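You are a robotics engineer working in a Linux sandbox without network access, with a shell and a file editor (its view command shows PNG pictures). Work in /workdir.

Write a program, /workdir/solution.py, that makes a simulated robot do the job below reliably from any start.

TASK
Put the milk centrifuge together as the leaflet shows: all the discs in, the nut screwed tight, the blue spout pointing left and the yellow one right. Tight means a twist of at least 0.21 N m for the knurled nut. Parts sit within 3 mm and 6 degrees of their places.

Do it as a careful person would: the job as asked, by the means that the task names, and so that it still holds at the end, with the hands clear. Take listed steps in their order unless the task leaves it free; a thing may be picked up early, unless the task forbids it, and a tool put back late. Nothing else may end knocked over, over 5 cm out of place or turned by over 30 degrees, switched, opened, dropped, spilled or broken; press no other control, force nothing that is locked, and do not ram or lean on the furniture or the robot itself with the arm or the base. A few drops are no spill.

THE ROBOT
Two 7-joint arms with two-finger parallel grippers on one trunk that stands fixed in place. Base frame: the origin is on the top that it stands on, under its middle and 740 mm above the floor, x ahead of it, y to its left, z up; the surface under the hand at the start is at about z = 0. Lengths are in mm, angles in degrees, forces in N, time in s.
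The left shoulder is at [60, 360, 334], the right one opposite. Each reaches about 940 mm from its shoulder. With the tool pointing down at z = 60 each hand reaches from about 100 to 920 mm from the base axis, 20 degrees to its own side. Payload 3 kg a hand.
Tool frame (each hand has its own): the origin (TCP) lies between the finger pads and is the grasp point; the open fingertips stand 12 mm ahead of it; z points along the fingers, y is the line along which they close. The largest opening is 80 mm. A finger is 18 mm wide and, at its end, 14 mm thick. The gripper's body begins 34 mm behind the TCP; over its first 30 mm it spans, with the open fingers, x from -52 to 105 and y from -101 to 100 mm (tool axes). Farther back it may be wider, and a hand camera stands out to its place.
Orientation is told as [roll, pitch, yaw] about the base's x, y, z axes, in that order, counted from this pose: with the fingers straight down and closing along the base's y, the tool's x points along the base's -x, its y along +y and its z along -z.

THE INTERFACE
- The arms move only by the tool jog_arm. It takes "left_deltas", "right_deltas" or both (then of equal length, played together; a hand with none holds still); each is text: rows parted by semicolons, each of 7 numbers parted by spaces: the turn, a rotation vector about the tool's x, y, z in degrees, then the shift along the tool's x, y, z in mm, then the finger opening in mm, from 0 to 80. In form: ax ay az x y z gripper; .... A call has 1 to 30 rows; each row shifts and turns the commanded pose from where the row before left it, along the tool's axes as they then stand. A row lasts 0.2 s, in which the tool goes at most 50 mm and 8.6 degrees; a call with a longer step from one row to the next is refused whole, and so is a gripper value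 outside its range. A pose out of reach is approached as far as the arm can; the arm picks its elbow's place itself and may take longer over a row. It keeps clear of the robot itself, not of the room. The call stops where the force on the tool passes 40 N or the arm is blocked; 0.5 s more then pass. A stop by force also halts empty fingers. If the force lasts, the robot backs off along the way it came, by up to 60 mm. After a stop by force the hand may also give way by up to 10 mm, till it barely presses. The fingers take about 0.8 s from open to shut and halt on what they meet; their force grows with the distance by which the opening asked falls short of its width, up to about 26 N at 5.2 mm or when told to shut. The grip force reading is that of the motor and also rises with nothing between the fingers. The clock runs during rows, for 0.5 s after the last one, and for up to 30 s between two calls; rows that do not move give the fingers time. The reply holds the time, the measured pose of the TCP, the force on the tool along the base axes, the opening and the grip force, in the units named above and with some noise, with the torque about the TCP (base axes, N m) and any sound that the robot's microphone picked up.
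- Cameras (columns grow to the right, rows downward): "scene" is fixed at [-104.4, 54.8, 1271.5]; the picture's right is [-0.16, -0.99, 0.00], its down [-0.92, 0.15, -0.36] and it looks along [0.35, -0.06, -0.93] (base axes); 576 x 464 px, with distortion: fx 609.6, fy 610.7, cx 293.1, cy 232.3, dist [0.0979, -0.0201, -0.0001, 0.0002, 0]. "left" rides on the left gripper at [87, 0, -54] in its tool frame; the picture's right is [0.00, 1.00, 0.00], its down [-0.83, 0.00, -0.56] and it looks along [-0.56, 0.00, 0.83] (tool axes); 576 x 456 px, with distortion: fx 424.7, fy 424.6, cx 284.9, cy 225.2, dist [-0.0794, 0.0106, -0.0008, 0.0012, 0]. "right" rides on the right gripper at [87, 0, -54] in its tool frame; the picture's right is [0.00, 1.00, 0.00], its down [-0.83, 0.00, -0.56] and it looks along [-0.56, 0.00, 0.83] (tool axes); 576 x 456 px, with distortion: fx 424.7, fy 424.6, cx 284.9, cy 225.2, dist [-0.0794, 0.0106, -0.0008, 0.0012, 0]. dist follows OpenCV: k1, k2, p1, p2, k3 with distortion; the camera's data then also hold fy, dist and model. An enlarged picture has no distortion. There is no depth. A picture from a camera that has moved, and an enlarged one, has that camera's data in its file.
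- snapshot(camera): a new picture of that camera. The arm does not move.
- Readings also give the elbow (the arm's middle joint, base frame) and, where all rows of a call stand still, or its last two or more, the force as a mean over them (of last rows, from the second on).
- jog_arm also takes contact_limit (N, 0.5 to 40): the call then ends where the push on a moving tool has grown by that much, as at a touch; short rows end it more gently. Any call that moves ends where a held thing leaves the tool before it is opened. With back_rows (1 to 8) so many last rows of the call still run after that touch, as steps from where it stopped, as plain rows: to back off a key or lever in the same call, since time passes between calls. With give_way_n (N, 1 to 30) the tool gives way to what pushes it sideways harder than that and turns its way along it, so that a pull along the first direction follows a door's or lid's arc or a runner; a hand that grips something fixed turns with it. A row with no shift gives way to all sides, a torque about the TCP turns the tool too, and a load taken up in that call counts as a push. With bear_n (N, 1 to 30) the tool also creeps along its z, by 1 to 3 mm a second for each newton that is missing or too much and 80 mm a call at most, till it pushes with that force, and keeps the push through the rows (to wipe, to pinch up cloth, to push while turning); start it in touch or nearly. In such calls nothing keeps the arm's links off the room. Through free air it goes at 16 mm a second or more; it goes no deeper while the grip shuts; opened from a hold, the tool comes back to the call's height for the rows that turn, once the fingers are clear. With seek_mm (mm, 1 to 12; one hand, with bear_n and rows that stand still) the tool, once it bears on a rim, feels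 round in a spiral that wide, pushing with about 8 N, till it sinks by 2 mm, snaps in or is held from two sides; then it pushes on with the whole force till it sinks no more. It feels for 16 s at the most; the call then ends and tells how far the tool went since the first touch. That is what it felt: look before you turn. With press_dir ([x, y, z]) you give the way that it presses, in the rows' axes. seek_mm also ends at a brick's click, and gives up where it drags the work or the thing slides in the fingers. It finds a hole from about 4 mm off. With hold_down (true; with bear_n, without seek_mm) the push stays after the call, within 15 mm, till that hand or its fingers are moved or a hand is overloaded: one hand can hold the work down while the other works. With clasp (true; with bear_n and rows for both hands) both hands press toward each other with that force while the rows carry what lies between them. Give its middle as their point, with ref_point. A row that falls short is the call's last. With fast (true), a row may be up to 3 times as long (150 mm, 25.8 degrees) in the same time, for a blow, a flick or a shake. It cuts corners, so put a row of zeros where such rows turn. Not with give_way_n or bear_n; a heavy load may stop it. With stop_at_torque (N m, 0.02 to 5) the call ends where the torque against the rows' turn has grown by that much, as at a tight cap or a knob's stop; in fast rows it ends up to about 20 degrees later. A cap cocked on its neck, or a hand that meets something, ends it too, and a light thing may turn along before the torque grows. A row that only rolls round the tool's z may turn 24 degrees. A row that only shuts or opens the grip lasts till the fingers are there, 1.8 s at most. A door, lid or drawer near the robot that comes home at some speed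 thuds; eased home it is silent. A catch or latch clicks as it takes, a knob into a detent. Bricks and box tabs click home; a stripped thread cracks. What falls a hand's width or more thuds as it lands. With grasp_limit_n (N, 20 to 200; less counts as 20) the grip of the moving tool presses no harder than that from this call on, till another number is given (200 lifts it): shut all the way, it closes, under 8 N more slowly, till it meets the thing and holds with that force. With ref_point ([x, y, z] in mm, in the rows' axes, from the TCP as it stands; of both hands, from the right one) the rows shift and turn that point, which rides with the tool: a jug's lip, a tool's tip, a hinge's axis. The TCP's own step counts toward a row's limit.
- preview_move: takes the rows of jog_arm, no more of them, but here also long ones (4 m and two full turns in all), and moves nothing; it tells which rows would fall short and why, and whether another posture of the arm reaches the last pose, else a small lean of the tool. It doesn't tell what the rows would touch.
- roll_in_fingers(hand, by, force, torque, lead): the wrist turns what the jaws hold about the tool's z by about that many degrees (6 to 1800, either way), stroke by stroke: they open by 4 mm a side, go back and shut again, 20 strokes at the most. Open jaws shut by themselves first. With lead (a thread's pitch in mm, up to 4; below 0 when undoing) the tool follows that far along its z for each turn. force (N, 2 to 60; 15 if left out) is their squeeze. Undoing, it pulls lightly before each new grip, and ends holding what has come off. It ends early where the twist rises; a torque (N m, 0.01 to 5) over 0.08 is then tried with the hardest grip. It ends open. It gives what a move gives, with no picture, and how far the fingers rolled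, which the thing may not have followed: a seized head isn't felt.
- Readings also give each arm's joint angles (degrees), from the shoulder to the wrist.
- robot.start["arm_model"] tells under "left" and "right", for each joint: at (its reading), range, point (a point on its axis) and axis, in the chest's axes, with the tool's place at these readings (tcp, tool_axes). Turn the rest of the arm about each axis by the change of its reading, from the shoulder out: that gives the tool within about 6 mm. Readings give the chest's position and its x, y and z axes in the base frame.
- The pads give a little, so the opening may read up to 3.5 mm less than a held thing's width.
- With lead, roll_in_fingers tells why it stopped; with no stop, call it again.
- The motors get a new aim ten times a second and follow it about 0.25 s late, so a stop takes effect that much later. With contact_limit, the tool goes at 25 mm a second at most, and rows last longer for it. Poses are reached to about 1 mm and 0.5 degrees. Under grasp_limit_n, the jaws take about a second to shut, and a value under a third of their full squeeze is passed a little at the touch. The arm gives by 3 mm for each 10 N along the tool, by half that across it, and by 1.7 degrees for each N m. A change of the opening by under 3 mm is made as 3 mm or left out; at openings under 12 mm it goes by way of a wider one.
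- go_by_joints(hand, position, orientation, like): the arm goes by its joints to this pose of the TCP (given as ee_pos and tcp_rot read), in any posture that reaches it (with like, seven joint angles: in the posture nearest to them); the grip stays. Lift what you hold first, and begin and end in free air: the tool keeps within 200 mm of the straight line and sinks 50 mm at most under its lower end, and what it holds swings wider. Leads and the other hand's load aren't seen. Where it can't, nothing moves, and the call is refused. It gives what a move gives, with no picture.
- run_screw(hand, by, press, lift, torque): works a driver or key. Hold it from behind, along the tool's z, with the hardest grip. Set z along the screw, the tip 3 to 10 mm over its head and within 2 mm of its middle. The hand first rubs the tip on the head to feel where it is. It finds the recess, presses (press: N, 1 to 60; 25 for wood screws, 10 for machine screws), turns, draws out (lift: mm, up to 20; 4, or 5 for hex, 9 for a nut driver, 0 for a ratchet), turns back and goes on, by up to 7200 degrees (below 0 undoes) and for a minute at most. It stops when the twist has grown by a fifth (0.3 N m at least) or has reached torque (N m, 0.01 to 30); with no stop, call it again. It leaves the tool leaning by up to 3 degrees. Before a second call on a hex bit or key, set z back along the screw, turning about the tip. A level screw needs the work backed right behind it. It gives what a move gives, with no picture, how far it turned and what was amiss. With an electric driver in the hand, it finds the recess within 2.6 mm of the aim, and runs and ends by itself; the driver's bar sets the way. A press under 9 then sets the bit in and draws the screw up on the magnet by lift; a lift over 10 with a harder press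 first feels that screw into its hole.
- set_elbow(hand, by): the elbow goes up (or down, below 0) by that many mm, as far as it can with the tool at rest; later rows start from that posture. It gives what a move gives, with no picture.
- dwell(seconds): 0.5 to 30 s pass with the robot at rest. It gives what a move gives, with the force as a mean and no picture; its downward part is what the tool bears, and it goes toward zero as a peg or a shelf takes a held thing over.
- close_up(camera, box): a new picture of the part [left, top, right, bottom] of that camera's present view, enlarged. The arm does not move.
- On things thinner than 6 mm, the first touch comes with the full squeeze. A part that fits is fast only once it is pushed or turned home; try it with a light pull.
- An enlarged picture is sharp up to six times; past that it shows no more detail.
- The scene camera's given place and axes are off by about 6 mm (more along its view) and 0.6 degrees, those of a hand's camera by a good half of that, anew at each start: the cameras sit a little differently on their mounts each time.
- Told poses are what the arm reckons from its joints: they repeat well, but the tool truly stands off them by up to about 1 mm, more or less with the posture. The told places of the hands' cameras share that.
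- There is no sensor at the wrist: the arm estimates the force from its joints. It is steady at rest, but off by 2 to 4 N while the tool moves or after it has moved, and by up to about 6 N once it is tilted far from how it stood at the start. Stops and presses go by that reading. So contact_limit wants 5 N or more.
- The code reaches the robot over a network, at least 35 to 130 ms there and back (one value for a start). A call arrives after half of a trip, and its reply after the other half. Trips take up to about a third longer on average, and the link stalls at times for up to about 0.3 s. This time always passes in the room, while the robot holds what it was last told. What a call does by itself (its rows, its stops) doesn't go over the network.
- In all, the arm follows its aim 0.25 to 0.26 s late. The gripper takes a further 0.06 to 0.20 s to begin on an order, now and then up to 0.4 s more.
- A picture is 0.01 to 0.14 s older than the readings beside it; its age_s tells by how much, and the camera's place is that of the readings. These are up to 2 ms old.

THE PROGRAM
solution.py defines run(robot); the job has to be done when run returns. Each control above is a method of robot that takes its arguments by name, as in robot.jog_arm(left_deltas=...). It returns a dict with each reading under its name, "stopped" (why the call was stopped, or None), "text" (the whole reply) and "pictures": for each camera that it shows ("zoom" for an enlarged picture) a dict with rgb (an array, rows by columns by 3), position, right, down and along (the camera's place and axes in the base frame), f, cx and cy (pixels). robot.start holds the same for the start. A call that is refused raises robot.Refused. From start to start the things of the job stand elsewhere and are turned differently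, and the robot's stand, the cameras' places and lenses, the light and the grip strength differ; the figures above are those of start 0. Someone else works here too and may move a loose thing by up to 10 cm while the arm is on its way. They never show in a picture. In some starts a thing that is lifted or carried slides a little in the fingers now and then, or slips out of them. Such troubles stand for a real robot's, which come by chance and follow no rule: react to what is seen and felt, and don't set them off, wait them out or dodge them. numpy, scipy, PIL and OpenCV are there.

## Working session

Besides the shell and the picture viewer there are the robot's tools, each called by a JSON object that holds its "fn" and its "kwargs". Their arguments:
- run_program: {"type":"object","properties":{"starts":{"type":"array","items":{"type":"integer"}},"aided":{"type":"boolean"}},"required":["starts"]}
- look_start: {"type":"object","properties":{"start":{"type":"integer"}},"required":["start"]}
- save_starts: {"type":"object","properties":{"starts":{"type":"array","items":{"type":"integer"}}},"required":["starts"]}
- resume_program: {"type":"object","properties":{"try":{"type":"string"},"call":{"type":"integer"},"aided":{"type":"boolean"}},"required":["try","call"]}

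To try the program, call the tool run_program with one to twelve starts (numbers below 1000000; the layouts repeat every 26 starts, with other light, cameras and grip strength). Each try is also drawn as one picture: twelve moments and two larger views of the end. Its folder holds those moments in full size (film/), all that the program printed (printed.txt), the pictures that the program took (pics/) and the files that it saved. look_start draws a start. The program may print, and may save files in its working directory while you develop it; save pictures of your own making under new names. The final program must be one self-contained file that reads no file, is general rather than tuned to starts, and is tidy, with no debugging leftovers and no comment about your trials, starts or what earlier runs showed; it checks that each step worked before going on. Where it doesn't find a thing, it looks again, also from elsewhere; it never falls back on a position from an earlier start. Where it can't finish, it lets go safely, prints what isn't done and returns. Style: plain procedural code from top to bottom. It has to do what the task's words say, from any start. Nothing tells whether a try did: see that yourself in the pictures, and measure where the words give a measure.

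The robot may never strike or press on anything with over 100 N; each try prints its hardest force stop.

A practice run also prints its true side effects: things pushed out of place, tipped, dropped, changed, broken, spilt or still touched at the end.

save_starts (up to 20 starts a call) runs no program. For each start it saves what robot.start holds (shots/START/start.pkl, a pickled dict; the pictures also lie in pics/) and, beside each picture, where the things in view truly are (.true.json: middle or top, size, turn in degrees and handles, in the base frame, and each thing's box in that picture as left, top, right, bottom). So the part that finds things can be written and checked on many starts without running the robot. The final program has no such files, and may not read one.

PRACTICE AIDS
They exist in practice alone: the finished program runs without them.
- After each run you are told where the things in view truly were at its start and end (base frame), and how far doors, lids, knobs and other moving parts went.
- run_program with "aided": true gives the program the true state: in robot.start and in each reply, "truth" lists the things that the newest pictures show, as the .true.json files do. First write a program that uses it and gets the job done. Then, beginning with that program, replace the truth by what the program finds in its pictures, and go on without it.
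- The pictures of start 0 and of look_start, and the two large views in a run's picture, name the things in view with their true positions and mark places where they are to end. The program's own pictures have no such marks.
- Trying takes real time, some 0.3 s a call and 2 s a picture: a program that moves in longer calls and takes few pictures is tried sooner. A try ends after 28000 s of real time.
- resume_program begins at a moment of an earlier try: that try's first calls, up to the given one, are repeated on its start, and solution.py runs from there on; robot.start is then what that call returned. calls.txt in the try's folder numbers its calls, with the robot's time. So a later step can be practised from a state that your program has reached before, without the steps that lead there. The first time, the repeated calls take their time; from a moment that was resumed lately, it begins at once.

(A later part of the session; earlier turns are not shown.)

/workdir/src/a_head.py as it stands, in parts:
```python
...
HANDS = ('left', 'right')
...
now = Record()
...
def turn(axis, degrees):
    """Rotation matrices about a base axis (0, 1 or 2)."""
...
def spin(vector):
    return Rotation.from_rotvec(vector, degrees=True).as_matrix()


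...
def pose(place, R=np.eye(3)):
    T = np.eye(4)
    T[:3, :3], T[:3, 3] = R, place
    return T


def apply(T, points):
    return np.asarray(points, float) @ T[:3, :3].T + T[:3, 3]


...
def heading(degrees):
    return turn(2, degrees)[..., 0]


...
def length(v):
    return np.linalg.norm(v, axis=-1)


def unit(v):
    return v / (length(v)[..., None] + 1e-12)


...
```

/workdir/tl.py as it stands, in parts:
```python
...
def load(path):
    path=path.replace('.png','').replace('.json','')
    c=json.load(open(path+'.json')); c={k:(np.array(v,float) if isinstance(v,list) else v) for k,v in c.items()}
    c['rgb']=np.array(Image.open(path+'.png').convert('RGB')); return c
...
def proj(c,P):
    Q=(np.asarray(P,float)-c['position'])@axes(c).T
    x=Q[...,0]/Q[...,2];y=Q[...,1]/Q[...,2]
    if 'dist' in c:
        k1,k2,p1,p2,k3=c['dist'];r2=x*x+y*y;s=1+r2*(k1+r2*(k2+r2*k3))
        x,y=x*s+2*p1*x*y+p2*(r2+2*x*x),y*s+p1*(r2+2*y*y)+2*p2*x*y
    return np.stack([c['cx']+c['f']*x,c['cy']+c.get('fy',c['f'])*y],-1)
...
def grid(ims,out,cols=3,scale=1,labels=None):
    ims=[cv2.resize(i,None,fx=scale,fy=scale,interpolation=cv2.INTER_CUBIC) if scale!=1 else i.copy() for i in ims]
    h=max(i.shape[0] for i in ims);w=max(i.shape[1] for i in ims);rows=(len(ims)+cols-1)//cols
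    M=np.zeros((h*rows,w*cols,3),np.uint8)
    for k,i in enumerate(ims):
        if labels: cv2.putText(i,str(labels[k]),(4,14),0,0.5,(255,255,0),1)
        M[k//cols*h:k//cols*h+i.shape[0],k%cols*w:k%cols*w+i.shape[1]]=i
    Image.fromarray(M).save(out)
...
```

View /workdir/v/s.png

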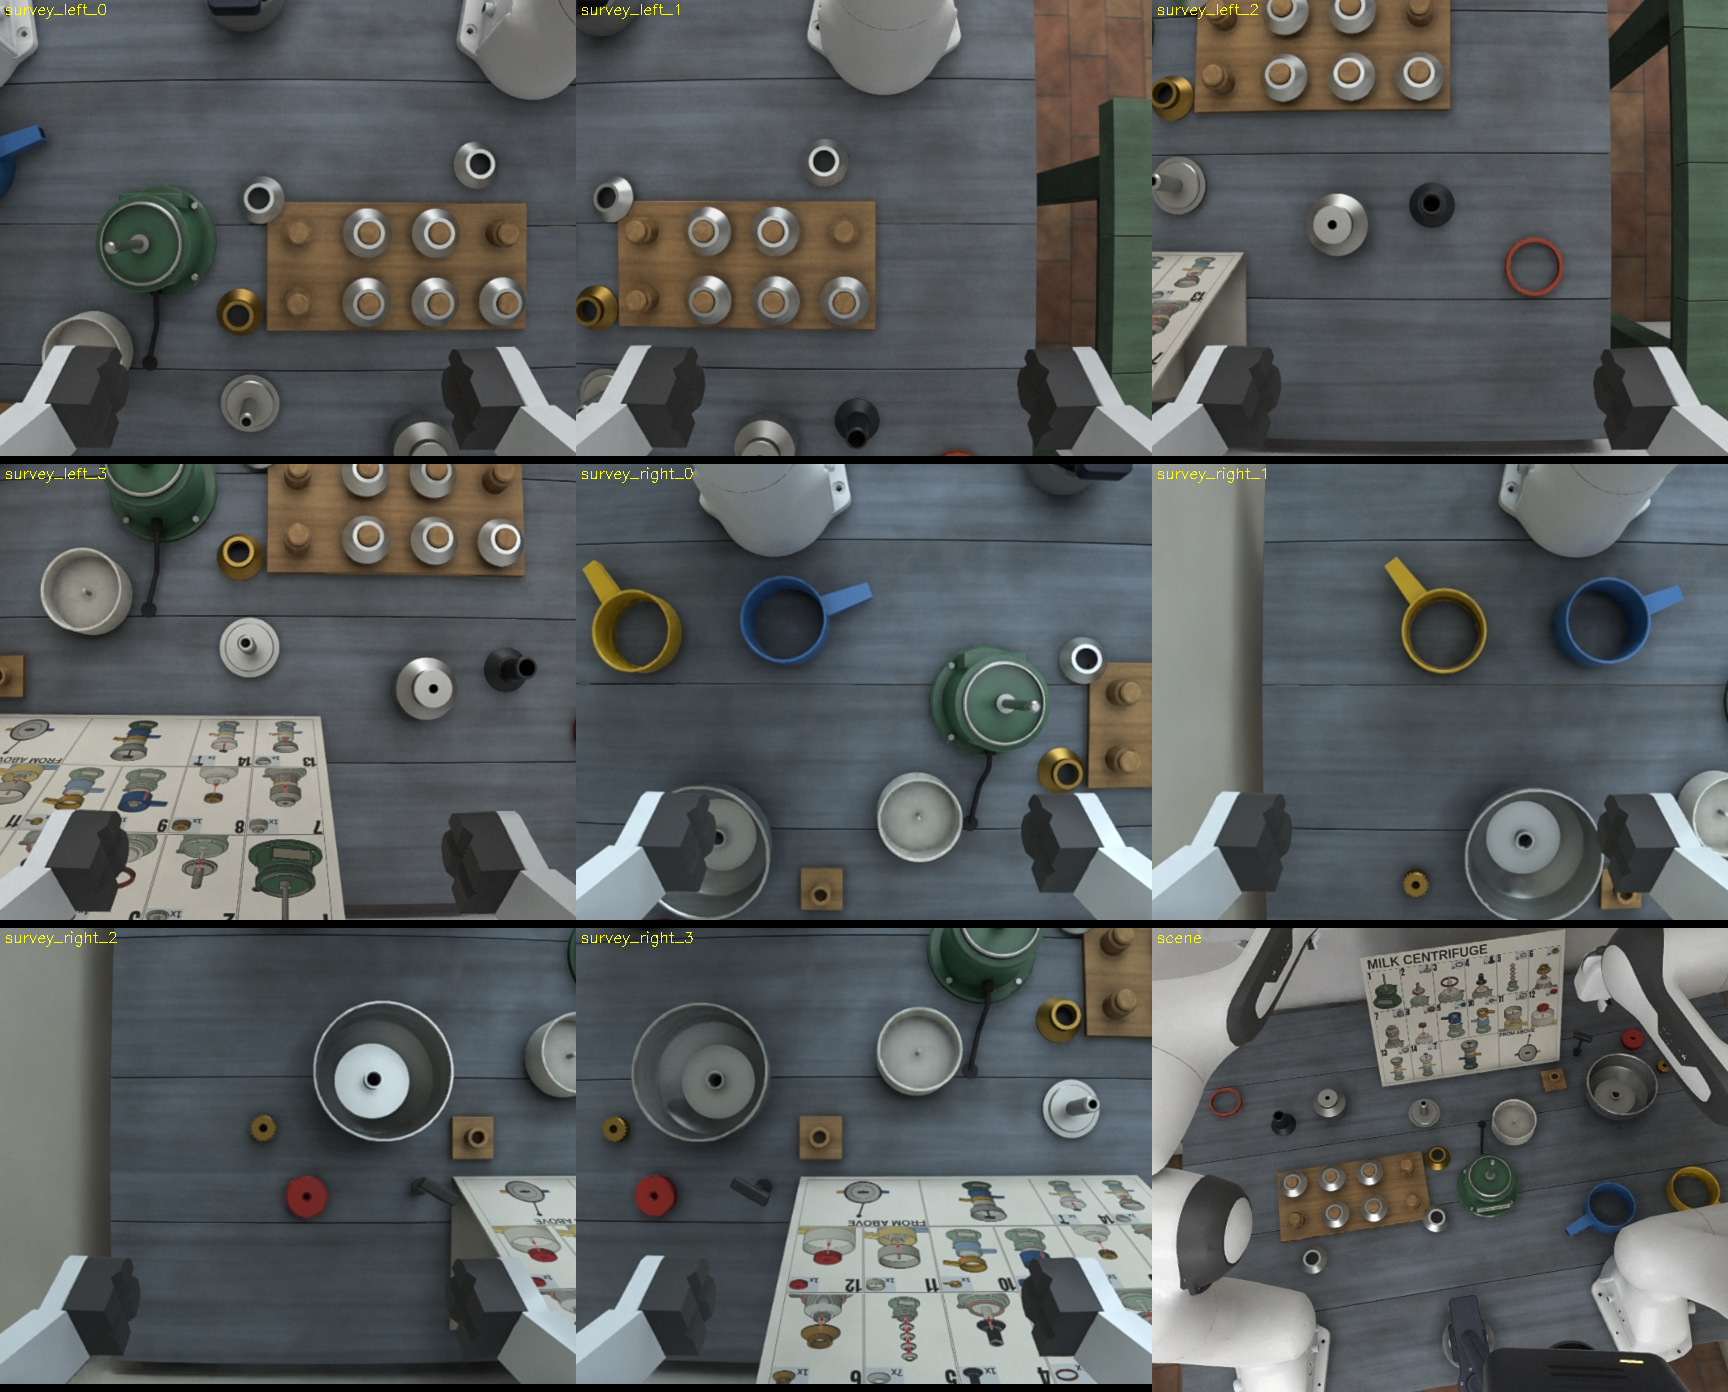

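View /workdir/v/c.png

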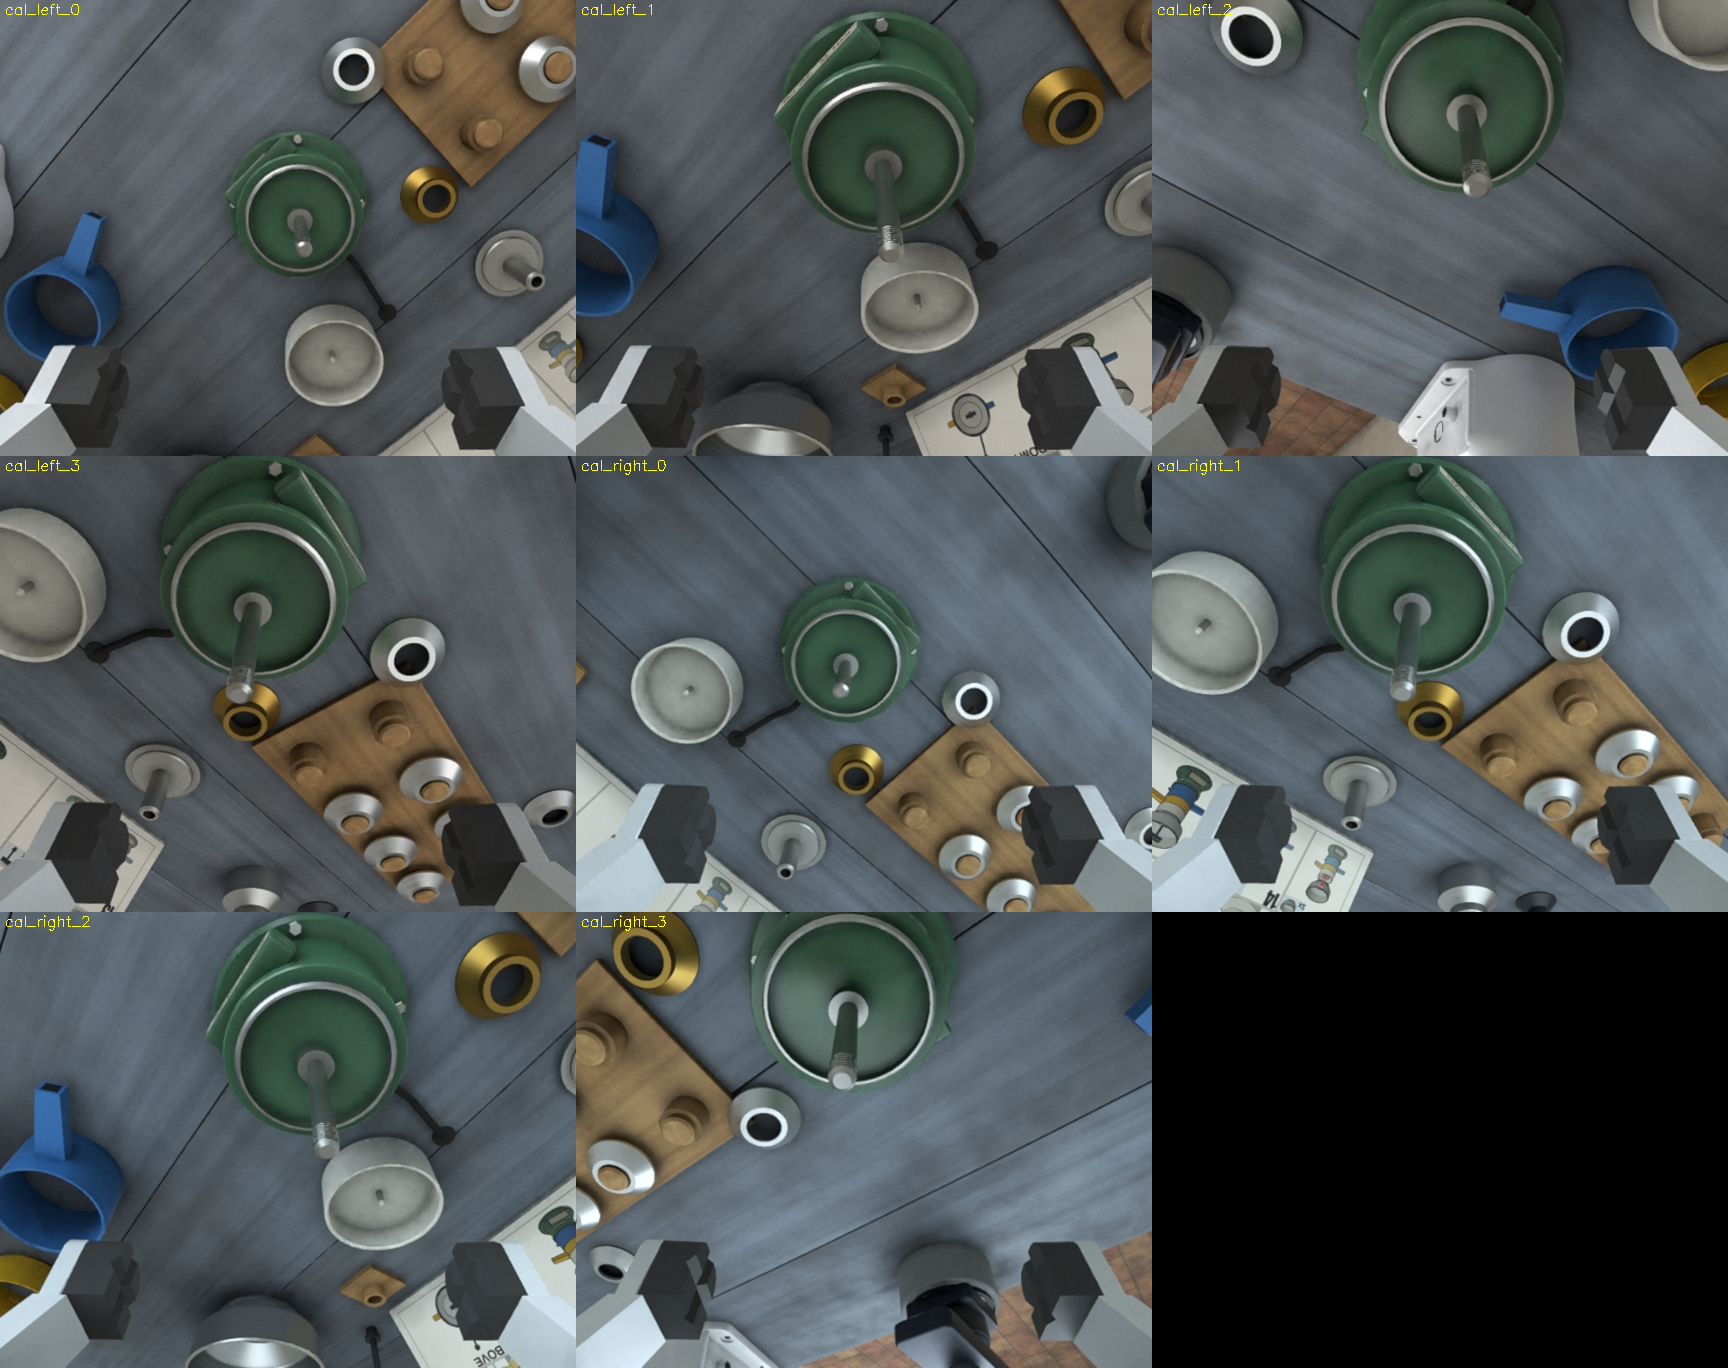

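```bash
cd /workdir && cat > look2.py <<'E'
from tl import *
import pickle,sys
SH=pickle.load(open('runs/006_start0/shots.pkl','rb'))
print([(k,v['rgb'].shape[:2]) for k,v in SH.items()])
SH=pickle.load(open('runs/005_start0/shots.pkl','rb'))
print([k for k,v in SH.items()])
E
python3 look2.py; cat prof.py | head -40
```

```text
[('scene', (464, 576)), ('chamber_45_25', (454, 576)), ('tank_0_-25', (454, 576)), ('tank_-70_25', (454, 576)), ('nut_-40_-20', (454, 576)), ('nut_-100_25', (454, 576)), ('tap_0_-20', (454, 576)), ('tap_-90_30', (454, 576)), ('tap_50_25', (454, 576)), ('float_-100_25', (454, 576)), ('yellow_-170_25', (454, 576)), ('blue_-130_25', (454, 576)), ('hand_0', (454, 576)), ('handz_0', (454, 576)), ('hand_90', (454, 576)), ('handz_90', (454, 576)), ('machine2', (454, 576)), ('pegs', (454, 576)), ('near', (456, 576)), ('scene2', (464, 576))]
['cal_right_0', 'calz_right_0', 'cal_right_1', 'calz_right_1', 'cal_right_2', 'calz_right_2', 'cal_right_3', 'calz_right_3', 'cal_right_4', 'calz_right_4', 'cal_right_5', 'calz_right_5', 'cal_right_6', 'calz_right_6', 'chamber_0_-20', 'chamber_0_25', 'tank_0_-20', 'tank_0_25', 'nut_-40_-20', 'nut_-40_25', 'tap_0_-20', 'tap_0_25', 'tap_-60_-20', 'tap_-60_25', 'float_-50_-20', 'float_-50_25', 'yellow_-130_-20', 'yellow_-130_25', 'blue_-130_-20', 'blue_-130_25', 'cal_left_0', 'calz_left_0', 'cal_left_1', 'calz_left_1', 'cal_left_2', 'calz_left_2', 'cal_left_3', 'calz_left_3', 'cal_left_4', 'calz_left_4', 'cal_left_5', 'calz_left_5', 'cal_left_6', 'calz_left_6', 'base_-30_-20', 'base_-30_25', 'brass_-50_-20', 'brass_-50_25', 'disct_-90_-20', 'disct_-90_25', 'disc_-120_-20', 'disc_-120_25', 'discp_-60_-20', 'discp_-60_25', 'hood_0_-20', 'hood_0_25', 'cone_0_-20', 'cone_0_25', 'ring_0_-20', 'ring_0_25']
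from tl import *
import pickle,sys
from ba1 import search
CAL=pickle.load(open('cal0.pkl','rb'))
SH=pickle.load(open('runs/005_start0/shots.pkl','rb'));S6=pickle.load(open('runs/006_start0/shots.pkl','rb'))
def V(h,*cs): return [corrected(c,CAL[h][:6]) for c in cs]
parts={
'base':(V('left',SH['base_-30_-20'],SH['base_-30_25']),(509,10),[(36,6),(6,56)],38,58),
'brass':(V('left',SH['brass_-50_-20'],SH['brass_-50_25']),(397,-3),[(17.5,22),(13.5,22)],31,24),
'disc':(V('left',SH['discp_-60_-20'],S6['pegs']),(381,231),[(17.5,31.5),(13.5,31.5)],31,38),
'hood':(V('left',SH['hood_0_-20'],SH['hood_0_25']),(558,218),[(5.5,52),(20,52)],38,54),
'cone':(V('left',SH['cone_0_-20'],SH['cone_0_25']),(534,328),[(10.5,48),(28,2)],30,50),
'ring':(V('left',SH['ring_0_-20'],SH['ring_0_25']),(609,452),[(35.5,7),(30.5,7)],37,10),
'chamber':(V('right',SH['chamber_0_-20'],S6['chamber_45_25']),(445,-184),[(48.5,41),(45.5,41)],50,44),
'tank':(V('right',S6['tank_0_-25'],S6['tank_-70_25']),(466,-422),[(75,71),(72.5,71)],77,74),
'nut':(V('right',S6['nut_-40_-20'],S6['nut_-100_25']),(536,-556),[(5.3,13),(14,13)],19,16),
'float':(V('right',SH['float_-50_-20']),(616,-504),[(25,15)],27,18),
'yellow':(V('right',SH['yellow_-130_-20'],S6['yellow_-170_25']),(227,-523),[(48.5,37),(45.5,37)],50,40),
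'blue':(V('right',S6['blue_-130_25']),(217,-339),[(48.5,51),(45.5,51)],50,54),
}
ims=[]
for n in sys.argv[1:]:
    vs,xy,CS,R,H=parts[n];CS=np.array(CS)
    xys=[]
    for c in vs:
        b=search(c,xy,CS,8,0.5,2);b=search(c,b[1:],CS,0.6,0.1,1);xys.append(b[1:])
    print(n,np.round(xys,1).tolist())
    for m in ([np.mean(xys,0)]*len(vs),xys):
        pk=peaks(vs,xy,(2,R),(-1,H),0.2,1.0,top=14,xys=m)[0];print('  ',pk)
```

```bash
cd /workdir && cat > look2.py <<'E'
from tl import *
import pickle,sys
SH=pickle.load(open('runs/005_start0/shots.pkl','rb'));SH.update(pickle.load(open('runs/006_start0/shots.pkl','rb')))
ks=['tap_0_-20','tap_-90_30','tap_50_25','yellow_-170_25','blue_-130_25','chamber_45_25','tank_-70_25','nut_-100_25','float_-100_25','pegs','machine2','handz_0']
grid([SH[k]['rgb'] for k in ks],'v/s.png',4,0.75,ks)
E
python3 look2.py
```

```text
(no output)
```

View /workdir/v/s.png

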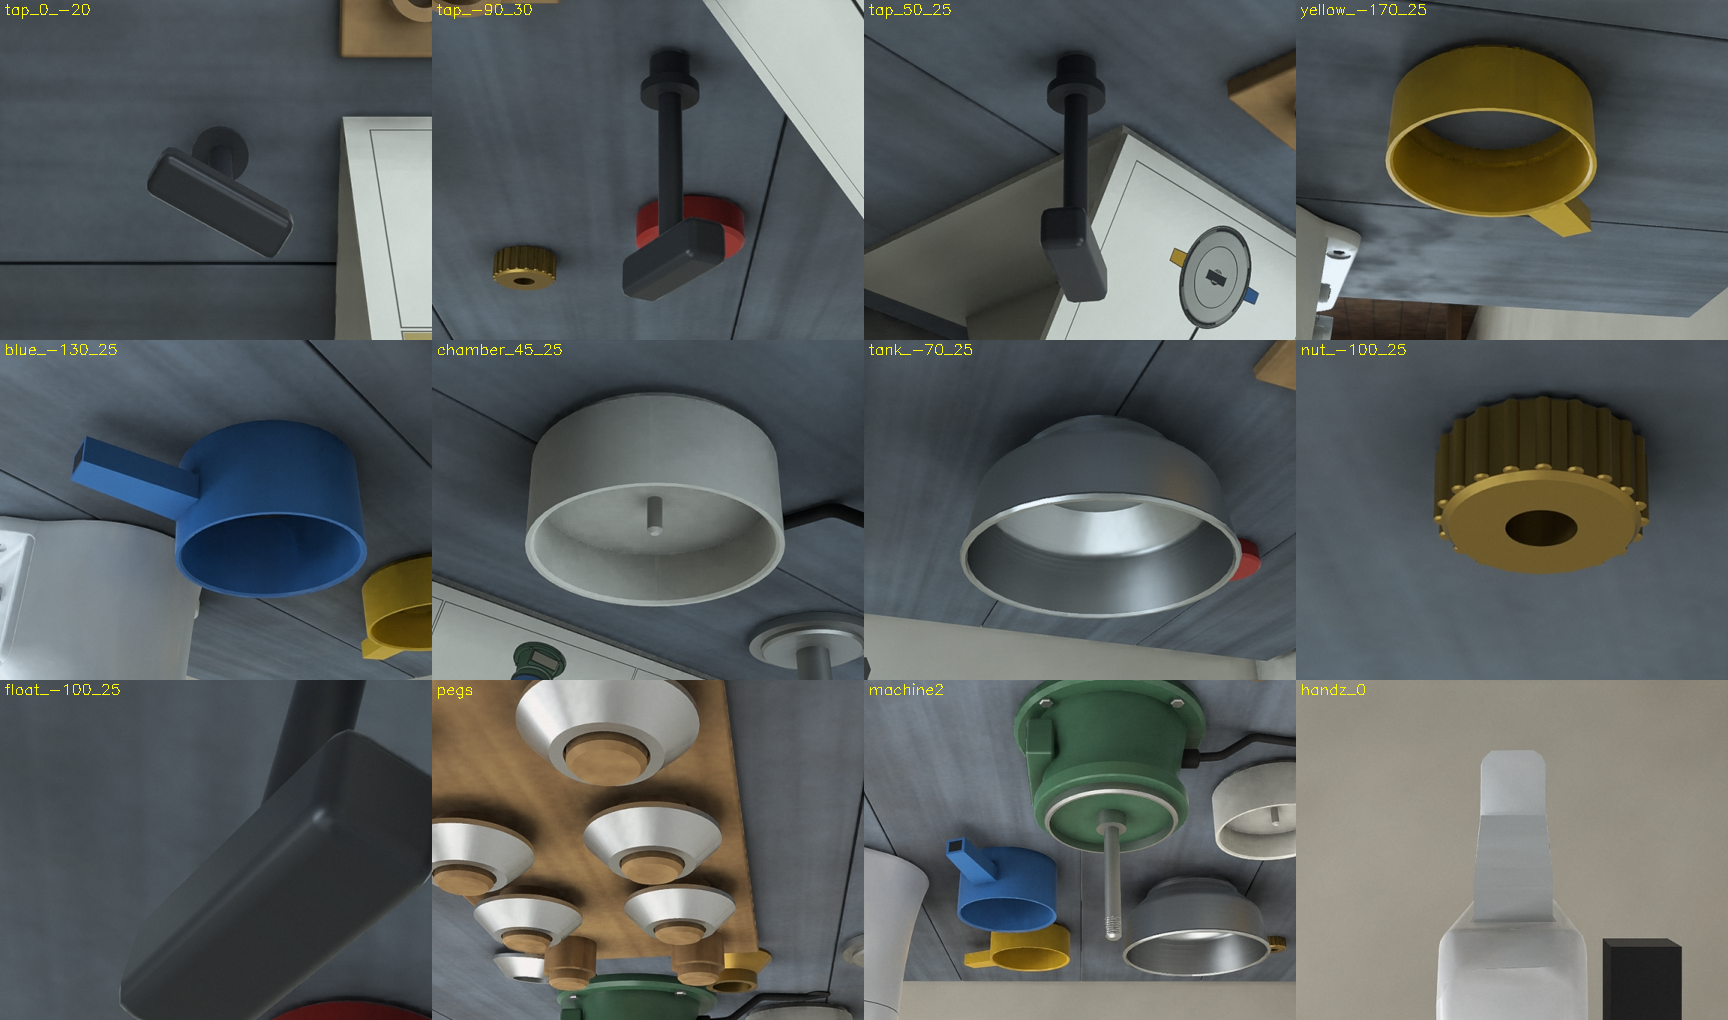

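```bash
cd /workdir && cat > src/b_parts.py <<'E'


# ---------------------------------------------------------------- the parts

def shape(colour, patch, profile, bars=()):
    """A turned part, from its section as (radius, height) corners.

    Its colour shows from above on the patch, a circle (radius, height). Bars (pose, half sizes)
    are its spout or handle.
    """
    profile = np.array(profile, float)
    radius, height = profile.max(0)
    solid = np.zeros((int(height * 4) + 4, int(radius * 4) + 4), np.uint8)
    cv2.fillPoly(solid, [np.round(profile * 4 + (0, 1)).astype(np.int32)], 1)
    return Record(colour=colour, patch=patch, profile=profile, bars=bars, radius=radius, height=height,
                  solid=cv2.erode(solid, np.ones((3, 3))) > 0)


PARTS = {
    'machine': shape('green', (25, 72), [
        (0, 0), (52, 0), (52, 66), (44.4, 72), (44.4, 76.8), (41, 78.6), (41, 72), (10, 72), (10, 81.6),
        (5, 81.6), (5, 156), (3.2, 158), (0, 158)]),
    'base': shape('steel', (20, 10), [
        (5.4, 0), (36, 0), (36, 6), (29.5, 6), (29.5, 8.6), (28, 10), (9.5, 10), (9.5, 54), (7.5, 56),
        (5.4, 56)]),
    'ring': shape('red', (32.7, 8), [(30, 1), (35.5, 1), (35.5, 7.3), (30.2, 7.3)]),
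    'cone': shape('black', (21, 9), [
        (10, 0), (28, 0), (28, 1.6), (17, 12.8), (13.2, 12.8), (13.2, 46), (11.6, 47.5), (10, 47.5)]),
    'disc': shape('steel', (20, 11), [(29, 0), (29, 2.4), (18, 13.4), (13.6, 13.4), (13.6, 11), (17, 11)]),
    'brass disc': shape('gold', (23, 9), [
        (29, 0), (29, 2.6), (18, 13.6), (18, 22), (13.6, 22), (13.6, 11), (17, 11)]),
    'hood': shape('steel', (14, 52), [
        (5.4, 40), (36, 0), (36, 30), (22, 42), (22, 51), (20.8, 52), (5.4, 52)]),
    'nut': shape('gold', (10, 13), [(5.4, 0), (15.5, 0), (15.5, 12), (13.8, 13), (5.4, 13)]),
    'blue spout': shape('blue', (47, 52), [(45.2, 0), (48.6, 0), (48.6, 52), (45.2, 52)],
                        [(pose([75, 0, 22], turn(1, 12)), (28, 11, 7))]),
    'yellow spout': shape('yellow', (47, 38), [
        (41.5, 0), (44.5, 0), (44.5, 5), (48.6, 5), (48.6, 38), (45.2, 38), (45.2, 8), (41.5, 8)],
                          [(pose([75, 0, 18], turn(1, 12)), (28, 11, 7))]),
    'chamber': shape('steel', (22, 18), [
        (0, 0), (44.5, 0), (44.5, 5), (48.5, 5), (48.5, 42), (45.2, 42), (45.2, 18), (3, 18), (3, 32),
        (0, 32)]),
    'float': shape('red', (15, 16), [(4, 0), (25, 0), (25, 15.5), (4.5, 16)]),
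    'tank': shape('steel', (28, 18), [
        (8, 0), (44.5, 0), (44.5, 5), (48.5, 5), (48.5, 18), (75, 40), (75, 72), (72.5, 72), (72.5, 41),
        (44, 18), (10.6, 18), (10.6, 31), (8, 31)]),
    'tap': shape('black', (3, 82), [
        (0, 0), (7, 0), (7, 12), (10, 12), (10, 16), (4, 16), (4, 69), (0, 69)],
                 [(pose([0, 0, 75]), (22, 7, 7))]),
}
CORNERS = np.array([(x, y, z) for x in (-1, 1) for y in (-1, 1) for z in (-1, 1)], float)
BAR_EDGES = [(a, b) for a in range(8) for b in range(a) if length(CORNERS[a] - CORNERS[b]) == 2]


def inside(part, points):
    """Which points, given in the part's own frame, lie within it."""
    rows, columns = part.solid.shape
    row = np.clip(points[..., 2] * 4 + 1.5, 0, rows - 1).astype(int)
    column = np.minimum(np.hypot(points[..., 0], points[..., 1]) * 4 + 0.5, columns - 1).astype(int)
    within = part.solid[row, column]
    for T, half in part.bars:
        within |= np.all(np.abs(apply(np.linalg.inv(T), points)) < np.array(half) - 0.3, -1)
    return within


def hidden(part, points, eye):
    """Which points the part hides from the eye; all in the part's own frame."""
    reach = max([part.radius] + [length(T[:2, 3]) + half[0] for T, half in part.bars])
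    middle, size = np.array([0, 0, part.height / 2]), np.hypot(reach, part.height / 2 + 15)
    rays = unit(eye - points)
    first = np.maximum(((middle - points) * rays).sum(-1) - size, 0.8)
    steps = first[:, None] + np.arange(0, 2 * size, 1.3)
    return inside(part, points[:, None] + steps[..., None] * rays[:, None]).any(1)


def outline(part, eye):
    """Points on the edges that the eye sees of a part, and the edges' directions there."""
    points, directions, lines = [], [], []
    for (r, z), (r2, z2) in zip(part.profile, np.roll(part.profile, -1, 0)):
        if r > 0:
            angles = np.linspace(0, 360, int(np.clip(2.2 * r, 16, 72)), endpoint=False)
            points.append(r * heading(angles) + z * Z)
            directions.append(heading(angles + 90))
        if z2 > z + 5 and r > 0:
            cosine = (r + (r - r2) / (z2 - z) * (z - eye[2])) / (length(eye[:2]) + 1e-6)
            for side in (-1, 1) if abs(cosine) < 1 else ():
                out = heading(np.degrees(np.arctan2(eye[1], eye[0]) + side * np.arccos(cosine)))
                lines.append((r * out + z * Z, r2 * out + z2 * Z))
    for T, half in part.bars:
        corners = apply(T, CORNERS * half)
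        lines += [(corners[a], corners[b]) for a, b in BAR_EDGES]
    for a, b in lines:
        count = int(np.clip(length(b - a) / 3, 2, 24))
        points.append(a + (b - a) * ((np.arange(count) + 0.5) / count)[:, None])
        directions.append(np.tile(unit(b - a), (count, 1)))
    points, directions = np.vstack(points), np.vstack(directions)
    seen = ~hidden(part, points, eye)
    return points[seen], directions[seen]
E
cat > src/d_vision.py <<'E'


# ---------------------------------------------------------------- seeing

def nudge(x):
    """The small motion of six numbers: a shift and a turn."""
    return pose(x[:3], spin(x[3:6]))


def told_pose(picture):
    axes = np.column_stack([picture['right'], picture['down'], picture['along']])
    return pose(picture['position'], Rotation.from_matrix(axes).as_matrix())


def view_of(camera, picture):
    """A picture without distortion, with its edges and with the pixels that fingers leave free."""
    lens = np.array([[picture['f'], 0, picture['cx']], [0, picture.get('fy', picture['f']), picture['cy']],
                     [0, 0, 1]], float)
    rgb = np.asarray(picture['rgb'], np.float32)
    maps = cv2.initUndistortRectifyMap(lens, np.array(picture.get('dist', np.zeros(5)), float), None, lens,
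                                       rgb.shape[1::-1], cv2.CV_32FC1)
    rgb = np.maximum(cv2.remap(rgb, *maps, cv2.INTER_CUBIC, borderMode=cv2.BORDER_REPLICATE), 0)
    soft = cv2.GaussianBlur(12 * np.sqrt(rgb + 8), (0, 0), 0.8)
    dx, dy = cv2.Sobel(soft, cv2.CV_32F, 1, 0, scale=1 / 8), cv2.Sobel(soft, cv2.CV_32F, 0, 1, scale=1 / 8)
    slopes = np.dstack([(dx * dx).sum(2), (dx * dy).sum(2), (dy * dy).sum(2)])
    grain = np.sqrt(np.percentile(slopes[..., 0] + slopes[..., 2], 35))
    free = np.pad(np.ones(np.array(rgb.shape[:2]) - 6, np.uint8), 3)
    view = Record(camera=camera, rgb=rgb, lens=lens, told=told_pose(picture), slopes=slopes,
                  faint=1.5 + 1.5 * grain, free=free)
    if camera in HANDS:
        view.tool = view.told @ np.linalg.inv(now.mounts[camera])
        to_camera = np.linalg.inv(eye_of(view)) @ view.tool
        half = now.reading[camera + '_width'] / 2
        for side in (-1, 1):
            finger = [(x, side * (half + y), z) for x in (-11.5, 11.5)
                      for y, z in ((-1.5, 14), (16, 14), (17, -4), (27, -20), (-1.5, -20))]
            hull = cv2.convexHull(np.round(pixels(view, apply(to_camera, finger))).astype(np.int32))
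            cv2.fillConvexPoly(free, hull, 0)
    return view


def eye_of(view):
    """The pose of the camera that took a view."""
    return view.told @ now.corrections[view.camera]


def pixels(view, points):
    """Where points that are given in the camera's frame show in its picture."""
    image = points @ view.lens.T
    return image[..., :2] / np.maximum(image[..., 2:], 1)


def sample(image, places):
    places = np.clip(places, -9, 9999).astype(np.float32)
    return cv2.remap(image, places.reshape(len(places), -1, 2), None, cv2.INTER_LINEAR).reshape(
        places.shape[:-1] + image.shape[2:])


def edge_strength(view, slopes, nx, ny):
    """How surely (0 to 1) there is an edge that runs across the direction (nx, ny)."""
    across = slopes[..., 0] * nx * nx + 2 * slopes[..., 1] * nx * ny + slopes[..., 2] * ny * ny
    strength = np.sqrt(np.maximum(4 * across - 3 * (slopes[..., 0] + slopes[..., 2]), 0))
    return strength ** 2 / (strength + view.faint) / (strength + view.faint / 2)


def edges_near(view, places, normals, offsets):
    """The strongest edges along each normal: their offsets in pixels and their strengths."""
    track = places[:, None] + offsets[:, None] * normals[:, None]
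    sure = edge_strength(view, sample(view.slopes, track), normals[:, :1], normals[:, 1:])
    rise = cv2.GaussianBlur((sure / (1.001 - sure)).astype(np.float32), (5, 1), 1)
    before, here, after = rise[:, :-2], rise[:, 1:-1], rise[:, 2:]
    peak = (here > before) & (here >= after) & (sample(view.free, track[:, 1:-1]) > 0)
    where = offsets[1:-1] + 0.25 * (after - before) / np.maximum(2 * here - before - after, 1e-6)
    weight = np.where(peak, here / (1 + here), 0)
    best = np.argsort(-weight, 1)[:, :8]
    return np.take_along_axis(np.where(peak, where, 0), best, 1), np.take_along_axis(weight, best, 1)


def seen_edges(view, part, T, covers):
    """The edge points of a part (posed in the camera's frame) that show, with their normals."""
    eye = np.linalg.inv(T)[:3, 3]
    points, directions = outline(part, eye)
    for cover, C in covers:
        to_cover = np.linalg.inv(C) @ eye_of(view)
        seen = ~hidden(cover, apply(to_cover @ T, points), to_cover[:3, 3])
        points, directions = points[seen], directions[seen]
    if len(points) == 0:
        return points, points[:, :2]
    places = pixels(view, apply(T, points))
    along = unit(pixels(view, apply(T, points + 0.1 * directions)) - places)
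    seen = sample(view.free, places) > 0
    return points[seen], along[seen, ::-1] * (1, -1)


def match(views, part, placing, spread, covers=()):
    """Lays a part's edges over those of the views.

    placing(x, view) is the part's pose in the view's camera frame for the unknowns x, which lie
    about as far from zero as spread says. Covers (part, pose) may hide it. Gives x and the share
    of the edges that the pictures bear out.
    """
    spread = np.array(spread, float)
    x, support = np.zeros(len(spread)), 0.0
    for share, blurs in ((1, (2.5, 1.5)), (0.25, (1.5, 1.0, 0.7)), (0.03, (0.7, 0.6))):
        sights = []
        for view in views:
            points, normals = seen_edges(view, part, placing(x, view), covers)
            if len(points) > 10:
                places = [pixels(view, apply(placing(x + step, view), points))
                          for step in np.vstack([0 * x, np.diag(spread) / 50])]
                slope = ((np.array(places[1:]) - places[0]) * normals).sum(-1).T * 50
                sights.append((view, places[0], normals, slope))
        if not sights:
            return x, 0.0
        slope = np.vstack([sight[3] for sight in sights])
        reach = np.ceil(min(2 * share * np.median(length(slope)), 60)) + 4
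        offsets = np.arange(-reach, reach + 0.1, 0.5)
        where, weight = map(np.vstack, zip(*(edges_near(*sight[:3], offsets) for sight in sights)))
        rows = np.arange(len(slope))
        tries = share * now.dice.normal(size=(1500 if share > 0.1 else 20, len(x)))
        tries[0] = 0
        for blur in blurs:
            pulls = weight[:, None] * np.exp(-0.5 * ((offsets[:, None] - where[:, None]) / blur) ** 2)
            pull, target = pulls.max(-1), np.take_along_axis(where, pulls.argmax(-1), 1)
            pull[:, [0, -1]] = 0
            for _ in range(4):
                bins = np.clip(2 * (tries @ slope.T + reach) + 0.5, 0, len(offsets) - 1).astype(int)
                supports = pull[rows, bins].mean(1)
                order = np.argsort(0.004 * length(tries + x / spread) ** 2 - supports)[:40]
                best, support, bins = tries[order[0]], supports[order[0]], bins[order]
                weighted = (150 / len(rows) * pull[rows, bins])[..., None] * slope
                tries = np.linalg.solve(
                    np.swapaxes(weighted, 1, 2) @ slope + np.eye(len(x)),
                    ((weighted * target[rows, bins][..., None]).sum(1) - x / spread)[..., None])[..., 0]
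        x = x + best * spread
    return x, support


def locate(views, name, guess, spread, covers=(), axes=np.eye(3), pivot=np.zeros(3)):
    """A part's pose near the guess, and how well the views bear it out.

    The spread holds three shifts and three turns, along the axes and about the pivot, a point in
    the part's own frame.
    """
    free = np.flatnonzero(spread)
    frame = pose(apply(guess, pivot), axes)

    def moved(x):
        return frame @ nudge(x @ np.eye(6)[free]) @ np.linalg.inv(frame) @ guess

    x, support = match(views, PARTS[name], lambda x, view: np.linalg.inv(eye_of(view)) @ moved(x),
                       np.array(spread)[free], covers)
    return moved(x), support
E
cat > off.py <<'E'
import pickle,time,sys,json
from PIL import Image
import tl
for f in ['a_head','b_parts','c_arm','d_vision']+[a for a in ['e_survey'] if __import__('os').path.exists(f'src/{a}.py')]: exec(compile(open(f'src/{f}.py').read(),f'src/{f}.py','exec'))
np.set_printoptions(precision=2,suppress=True,linewidth=170)
now.dice=np.random.default_rng(0)
NOM=pose([86.8,-0.5,-53.7],Rotation.from_matrix(np.column_stack([(0,1,0),(-0.8269,0,-0.5623),(-0.5623,0,0.8269)])).as_matrix())
now.mounts={h:NOM for h in HANDS};now.corrections={c:np.eye(4) for c in ('left','right','scene')}
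now.reading={'left_width':80,'right_width':80}
def overlay(view,items,scale=1,crop=None,covers=()):
    im=np.clip(view.rgb,0,255).astype(np.uint8)
    im=cv2.resize(im,None,fx=scale,fy=scale,interpolation=cv2.INTER_CUBIC)
    ps=[]
    for name,T in items:
        Tc=np.linalg.inv(eye_of(view))@T
        p,n=seen_edges(view,PARTS[name],Tc,covers)
        if not len(p): continue
        for u in (pixels(view,apply(Tc,p))+0.5)*scale-0.5:
            ps.append(u);cv2.circle(im,(int(round(u[0])),int(round(u[1]))),0 if scale<2 else 1,(0,255,0),-1)
    if crop and ps:
        c=(np.min(ps,0)+np.max(ps,0))/2;x0=int(np.clip(c[0]-crop/2,0,im.shape[1]-crop));y0=int(np.clip(c[1]-crop/2,0,im.shape[0]-crop));im=im[y0:y0+crop,x0:x0+crop]
    return np.ascontiguousarray(im)
E
cat > t1.py <<'E'
from off import *
for s,m in ((0,(309,-100)),(5,None),(7,None)):
    D=pickle.load(open(f'runs/008_start{s}/survey.pkl','rb'))
    m=[float(v) for v in open(f'runs/008_start{s}/printed.txt').read().split('machine')[1].split()[:2]]
    for h in HANDS:
        now.corrections[h]=np.eye(4)
        t=time.time()
        vs=[view_of(h,D[k]) for k in D if k.startswith('cal_'+h)]
        Ts=[locate([v],'machine',pose([*m,0]),(10,10,2,0,0,0)) for v in vs]
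        print(s,h,m,[(T[:3,3].round(1).tolist(),round(q,2)) for T,q in Ts],[round(v.faint,1) for v in vs])
        M=pose(np.mean([T[:3,3] for T,q in Ts],0)*[1,1,0])
        x,q=match(vs,PARTS['machine'],lambda x,v:np.linalg.inv(v.told@nudge(x))@pose([x[6],x[7],0])@M,(2.5,2.5,2.5,.3,.3,.3,2,2))
        now.corrections[h]=nudge(x);M=pose([x[6],x[7],0])@M
        print('   ',x,round(q,2),M[:2,3],time.time()-t)
        print('   ',[(T[:3,3].round(1).tolist(),round(q,2)) for T,q in [locate([v],'machine',M,(2,2,2,0,0,0)) for v in vs]])
    if s==0: tl.grid([overlay(v,[('machine',M)],2,500) for v in vs],'v/s.png',4)
E
python3 t1.py
```

```text
0 left [290.41440591824266, -96.73773985904639] [([309.6, -100.3, 0.8], np.float64(0.47)), ([309.6, -100.0, 0.6], np.float64(0.4)), ([310.4, -100.8, 0.4], np.float64(0.44)), ([309.1, -100.8, 0.1], np.float64(0.41))] [np.float32(2.8), np.float32(2.7), np.float32(2.6), np.float32(2.8)]
    [-0.47 -0.03  0.68 -0.04  0.03 -0.12  0.02 -0.21] 0.43 [ 309.7  -100.72] 0.5730855464935303
    [([309.6, -100.8, 0.4], np.float64(0.47)), ([309.7, -100.7, 0.1], np.float64(0.4)), ([309.7, -100.7, -0.1], np.float64(0.46)), ([309.7, -100.6, -0.2], np.float64(0.41))]
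0 right [290.41440591824266, -96.73773985904639] [([305.0, -101.7, -1.8], np.float64(0.46)), ([306.5, -100.4, -3.7], np.float64(0.42)), ([310.3, -97.4, -3.0], np.float64(0.38)), ([310.0, -103.5, -3.6], np.float64(0.46))] [np.float32(2.6), np.float32(2.7), np.float32(2.7), np.float32(2.7)]
    [-1.71  2.4  -1.87 -0.33 -0.13 -0.09  1.69  0.23] 0.44 [ 309.62 -100.54] 0.4904520511627197
    [([309.5, -100.7, 0.3], np.float64(0.47)), ([309.7, -100.5, -0.2], np.float64(0.44)), ([309.7, -100.5, 0.1], np.float64(0.39)), ([309.5, -100.4, -0.3], np.float64(0.51))]
5 left [311.31117976658595, 95.46434725963573] [([312.2, 97.8, 6.6], np.float64(0.46)), ([310.7, 100.2, 8.2], np.float64(0.41)), ([311.2, 99.0, 7.5], np.float64(0.39)), ([309.7, 99.5, 7.7], np.float64(0.41))] [np.float32(2.8), np.float32(2.8), np.float32(2.8), np.float32(2.8)]
    [-1.49 -4.14  6.79 -0.02  0.24 -0.09 -0.41  0.25] 0.42 [310.55  99.4 ] 0.48851919174194336
    [([310.4, 99.4, 0.6], np.float64(0.48)), ([310.5, 99.5, 0.5], np.float64(0.41)), ([310.5, 99.4, -0.1], np.float64(0.4)), ([310.5, 99.4, 0.2], np.float64(0.42))]
5 right [311.31117976658595, 95.46434725963573] [([310.4, 101.1, 2.1], np.float64(0.41)), ([311.7, 99.7, 2.2], np.float64(0.4)), ([309.0, 99.4, 2.1], np.float64(0.4))] [np.float32(2.9), np.float32(2.9), np.float32(3.0)]
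    [-0.64 -2.53  1.3  -0.15 -0.1  -0.04  0.04 -0.33] 0.41 [310.41  99.72] 0.37358856201171875
    [([310.5, 99.7, -0.1], np.float64(0.42)), ([310.4, 99.8, 0.2], np.float64(0.41)), ([310.4, 99.7, 0.0], np.float64(0.42))]
7 left [304.1035149185212, -194.7255003905647] [([311.0, -197.8, 2.6], np.float64(0.45)), ([310.6, -196.8, 2.9], np.float64(0.39)), ([312.1, -200.6, 2.7], np.float64(0.38)), ([307.3, -198.7, 2.3], np.float64(0.4))] [np.float32(2.7), np.float32(2.6), np.float32(2.6), np.float32(2.6)]
    [-3.13 -0.94  2.86 -0.09  0.19  0.03 -0.44 -0.81] 0.41 [ 309.81 -199.3 ] 0.4933929443359375
    [([309.7, -199.3, 0.5], np.float64(0.46)), ([309.7, -199.2, 0.3], np.float64(0.4)), ([309.8, -199.3, 0.1], np.float64(0.39)), ([309.9, -199.2, -0.2], np.float64(0.41))]
7 right [304.1035149185212, -194.7255003905647] [([311.8, -194.6, -2.1], np.float64(0.43)), ([312.4, -193.7, -1.0], np.float64(0.44)), ([314.6, -203.6, -0.6], np.float64(0.4)), ([303.0, -197.9, -1.0], np.float64(0.46))] [np.float32(2.7), np.float32(2.7), np.float32(2.7), np.float32(2.8)]
    [-2.31 -4.51 -4.13  0.05  0.07 -0.06 -1.08 -2.28] 0.42 [ 309.37 -199.74] 0.4599769115447998
    [([309.4, -199.9, -0.2], np.float64(0.44)), ([309.5, -199.6, -0.3], np.float64(0.43)), ([309.3, -199.7, 0.2], np.float64(0.4)), ([309.2, -199.7, -0.3], np.float64(0.45))]
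```

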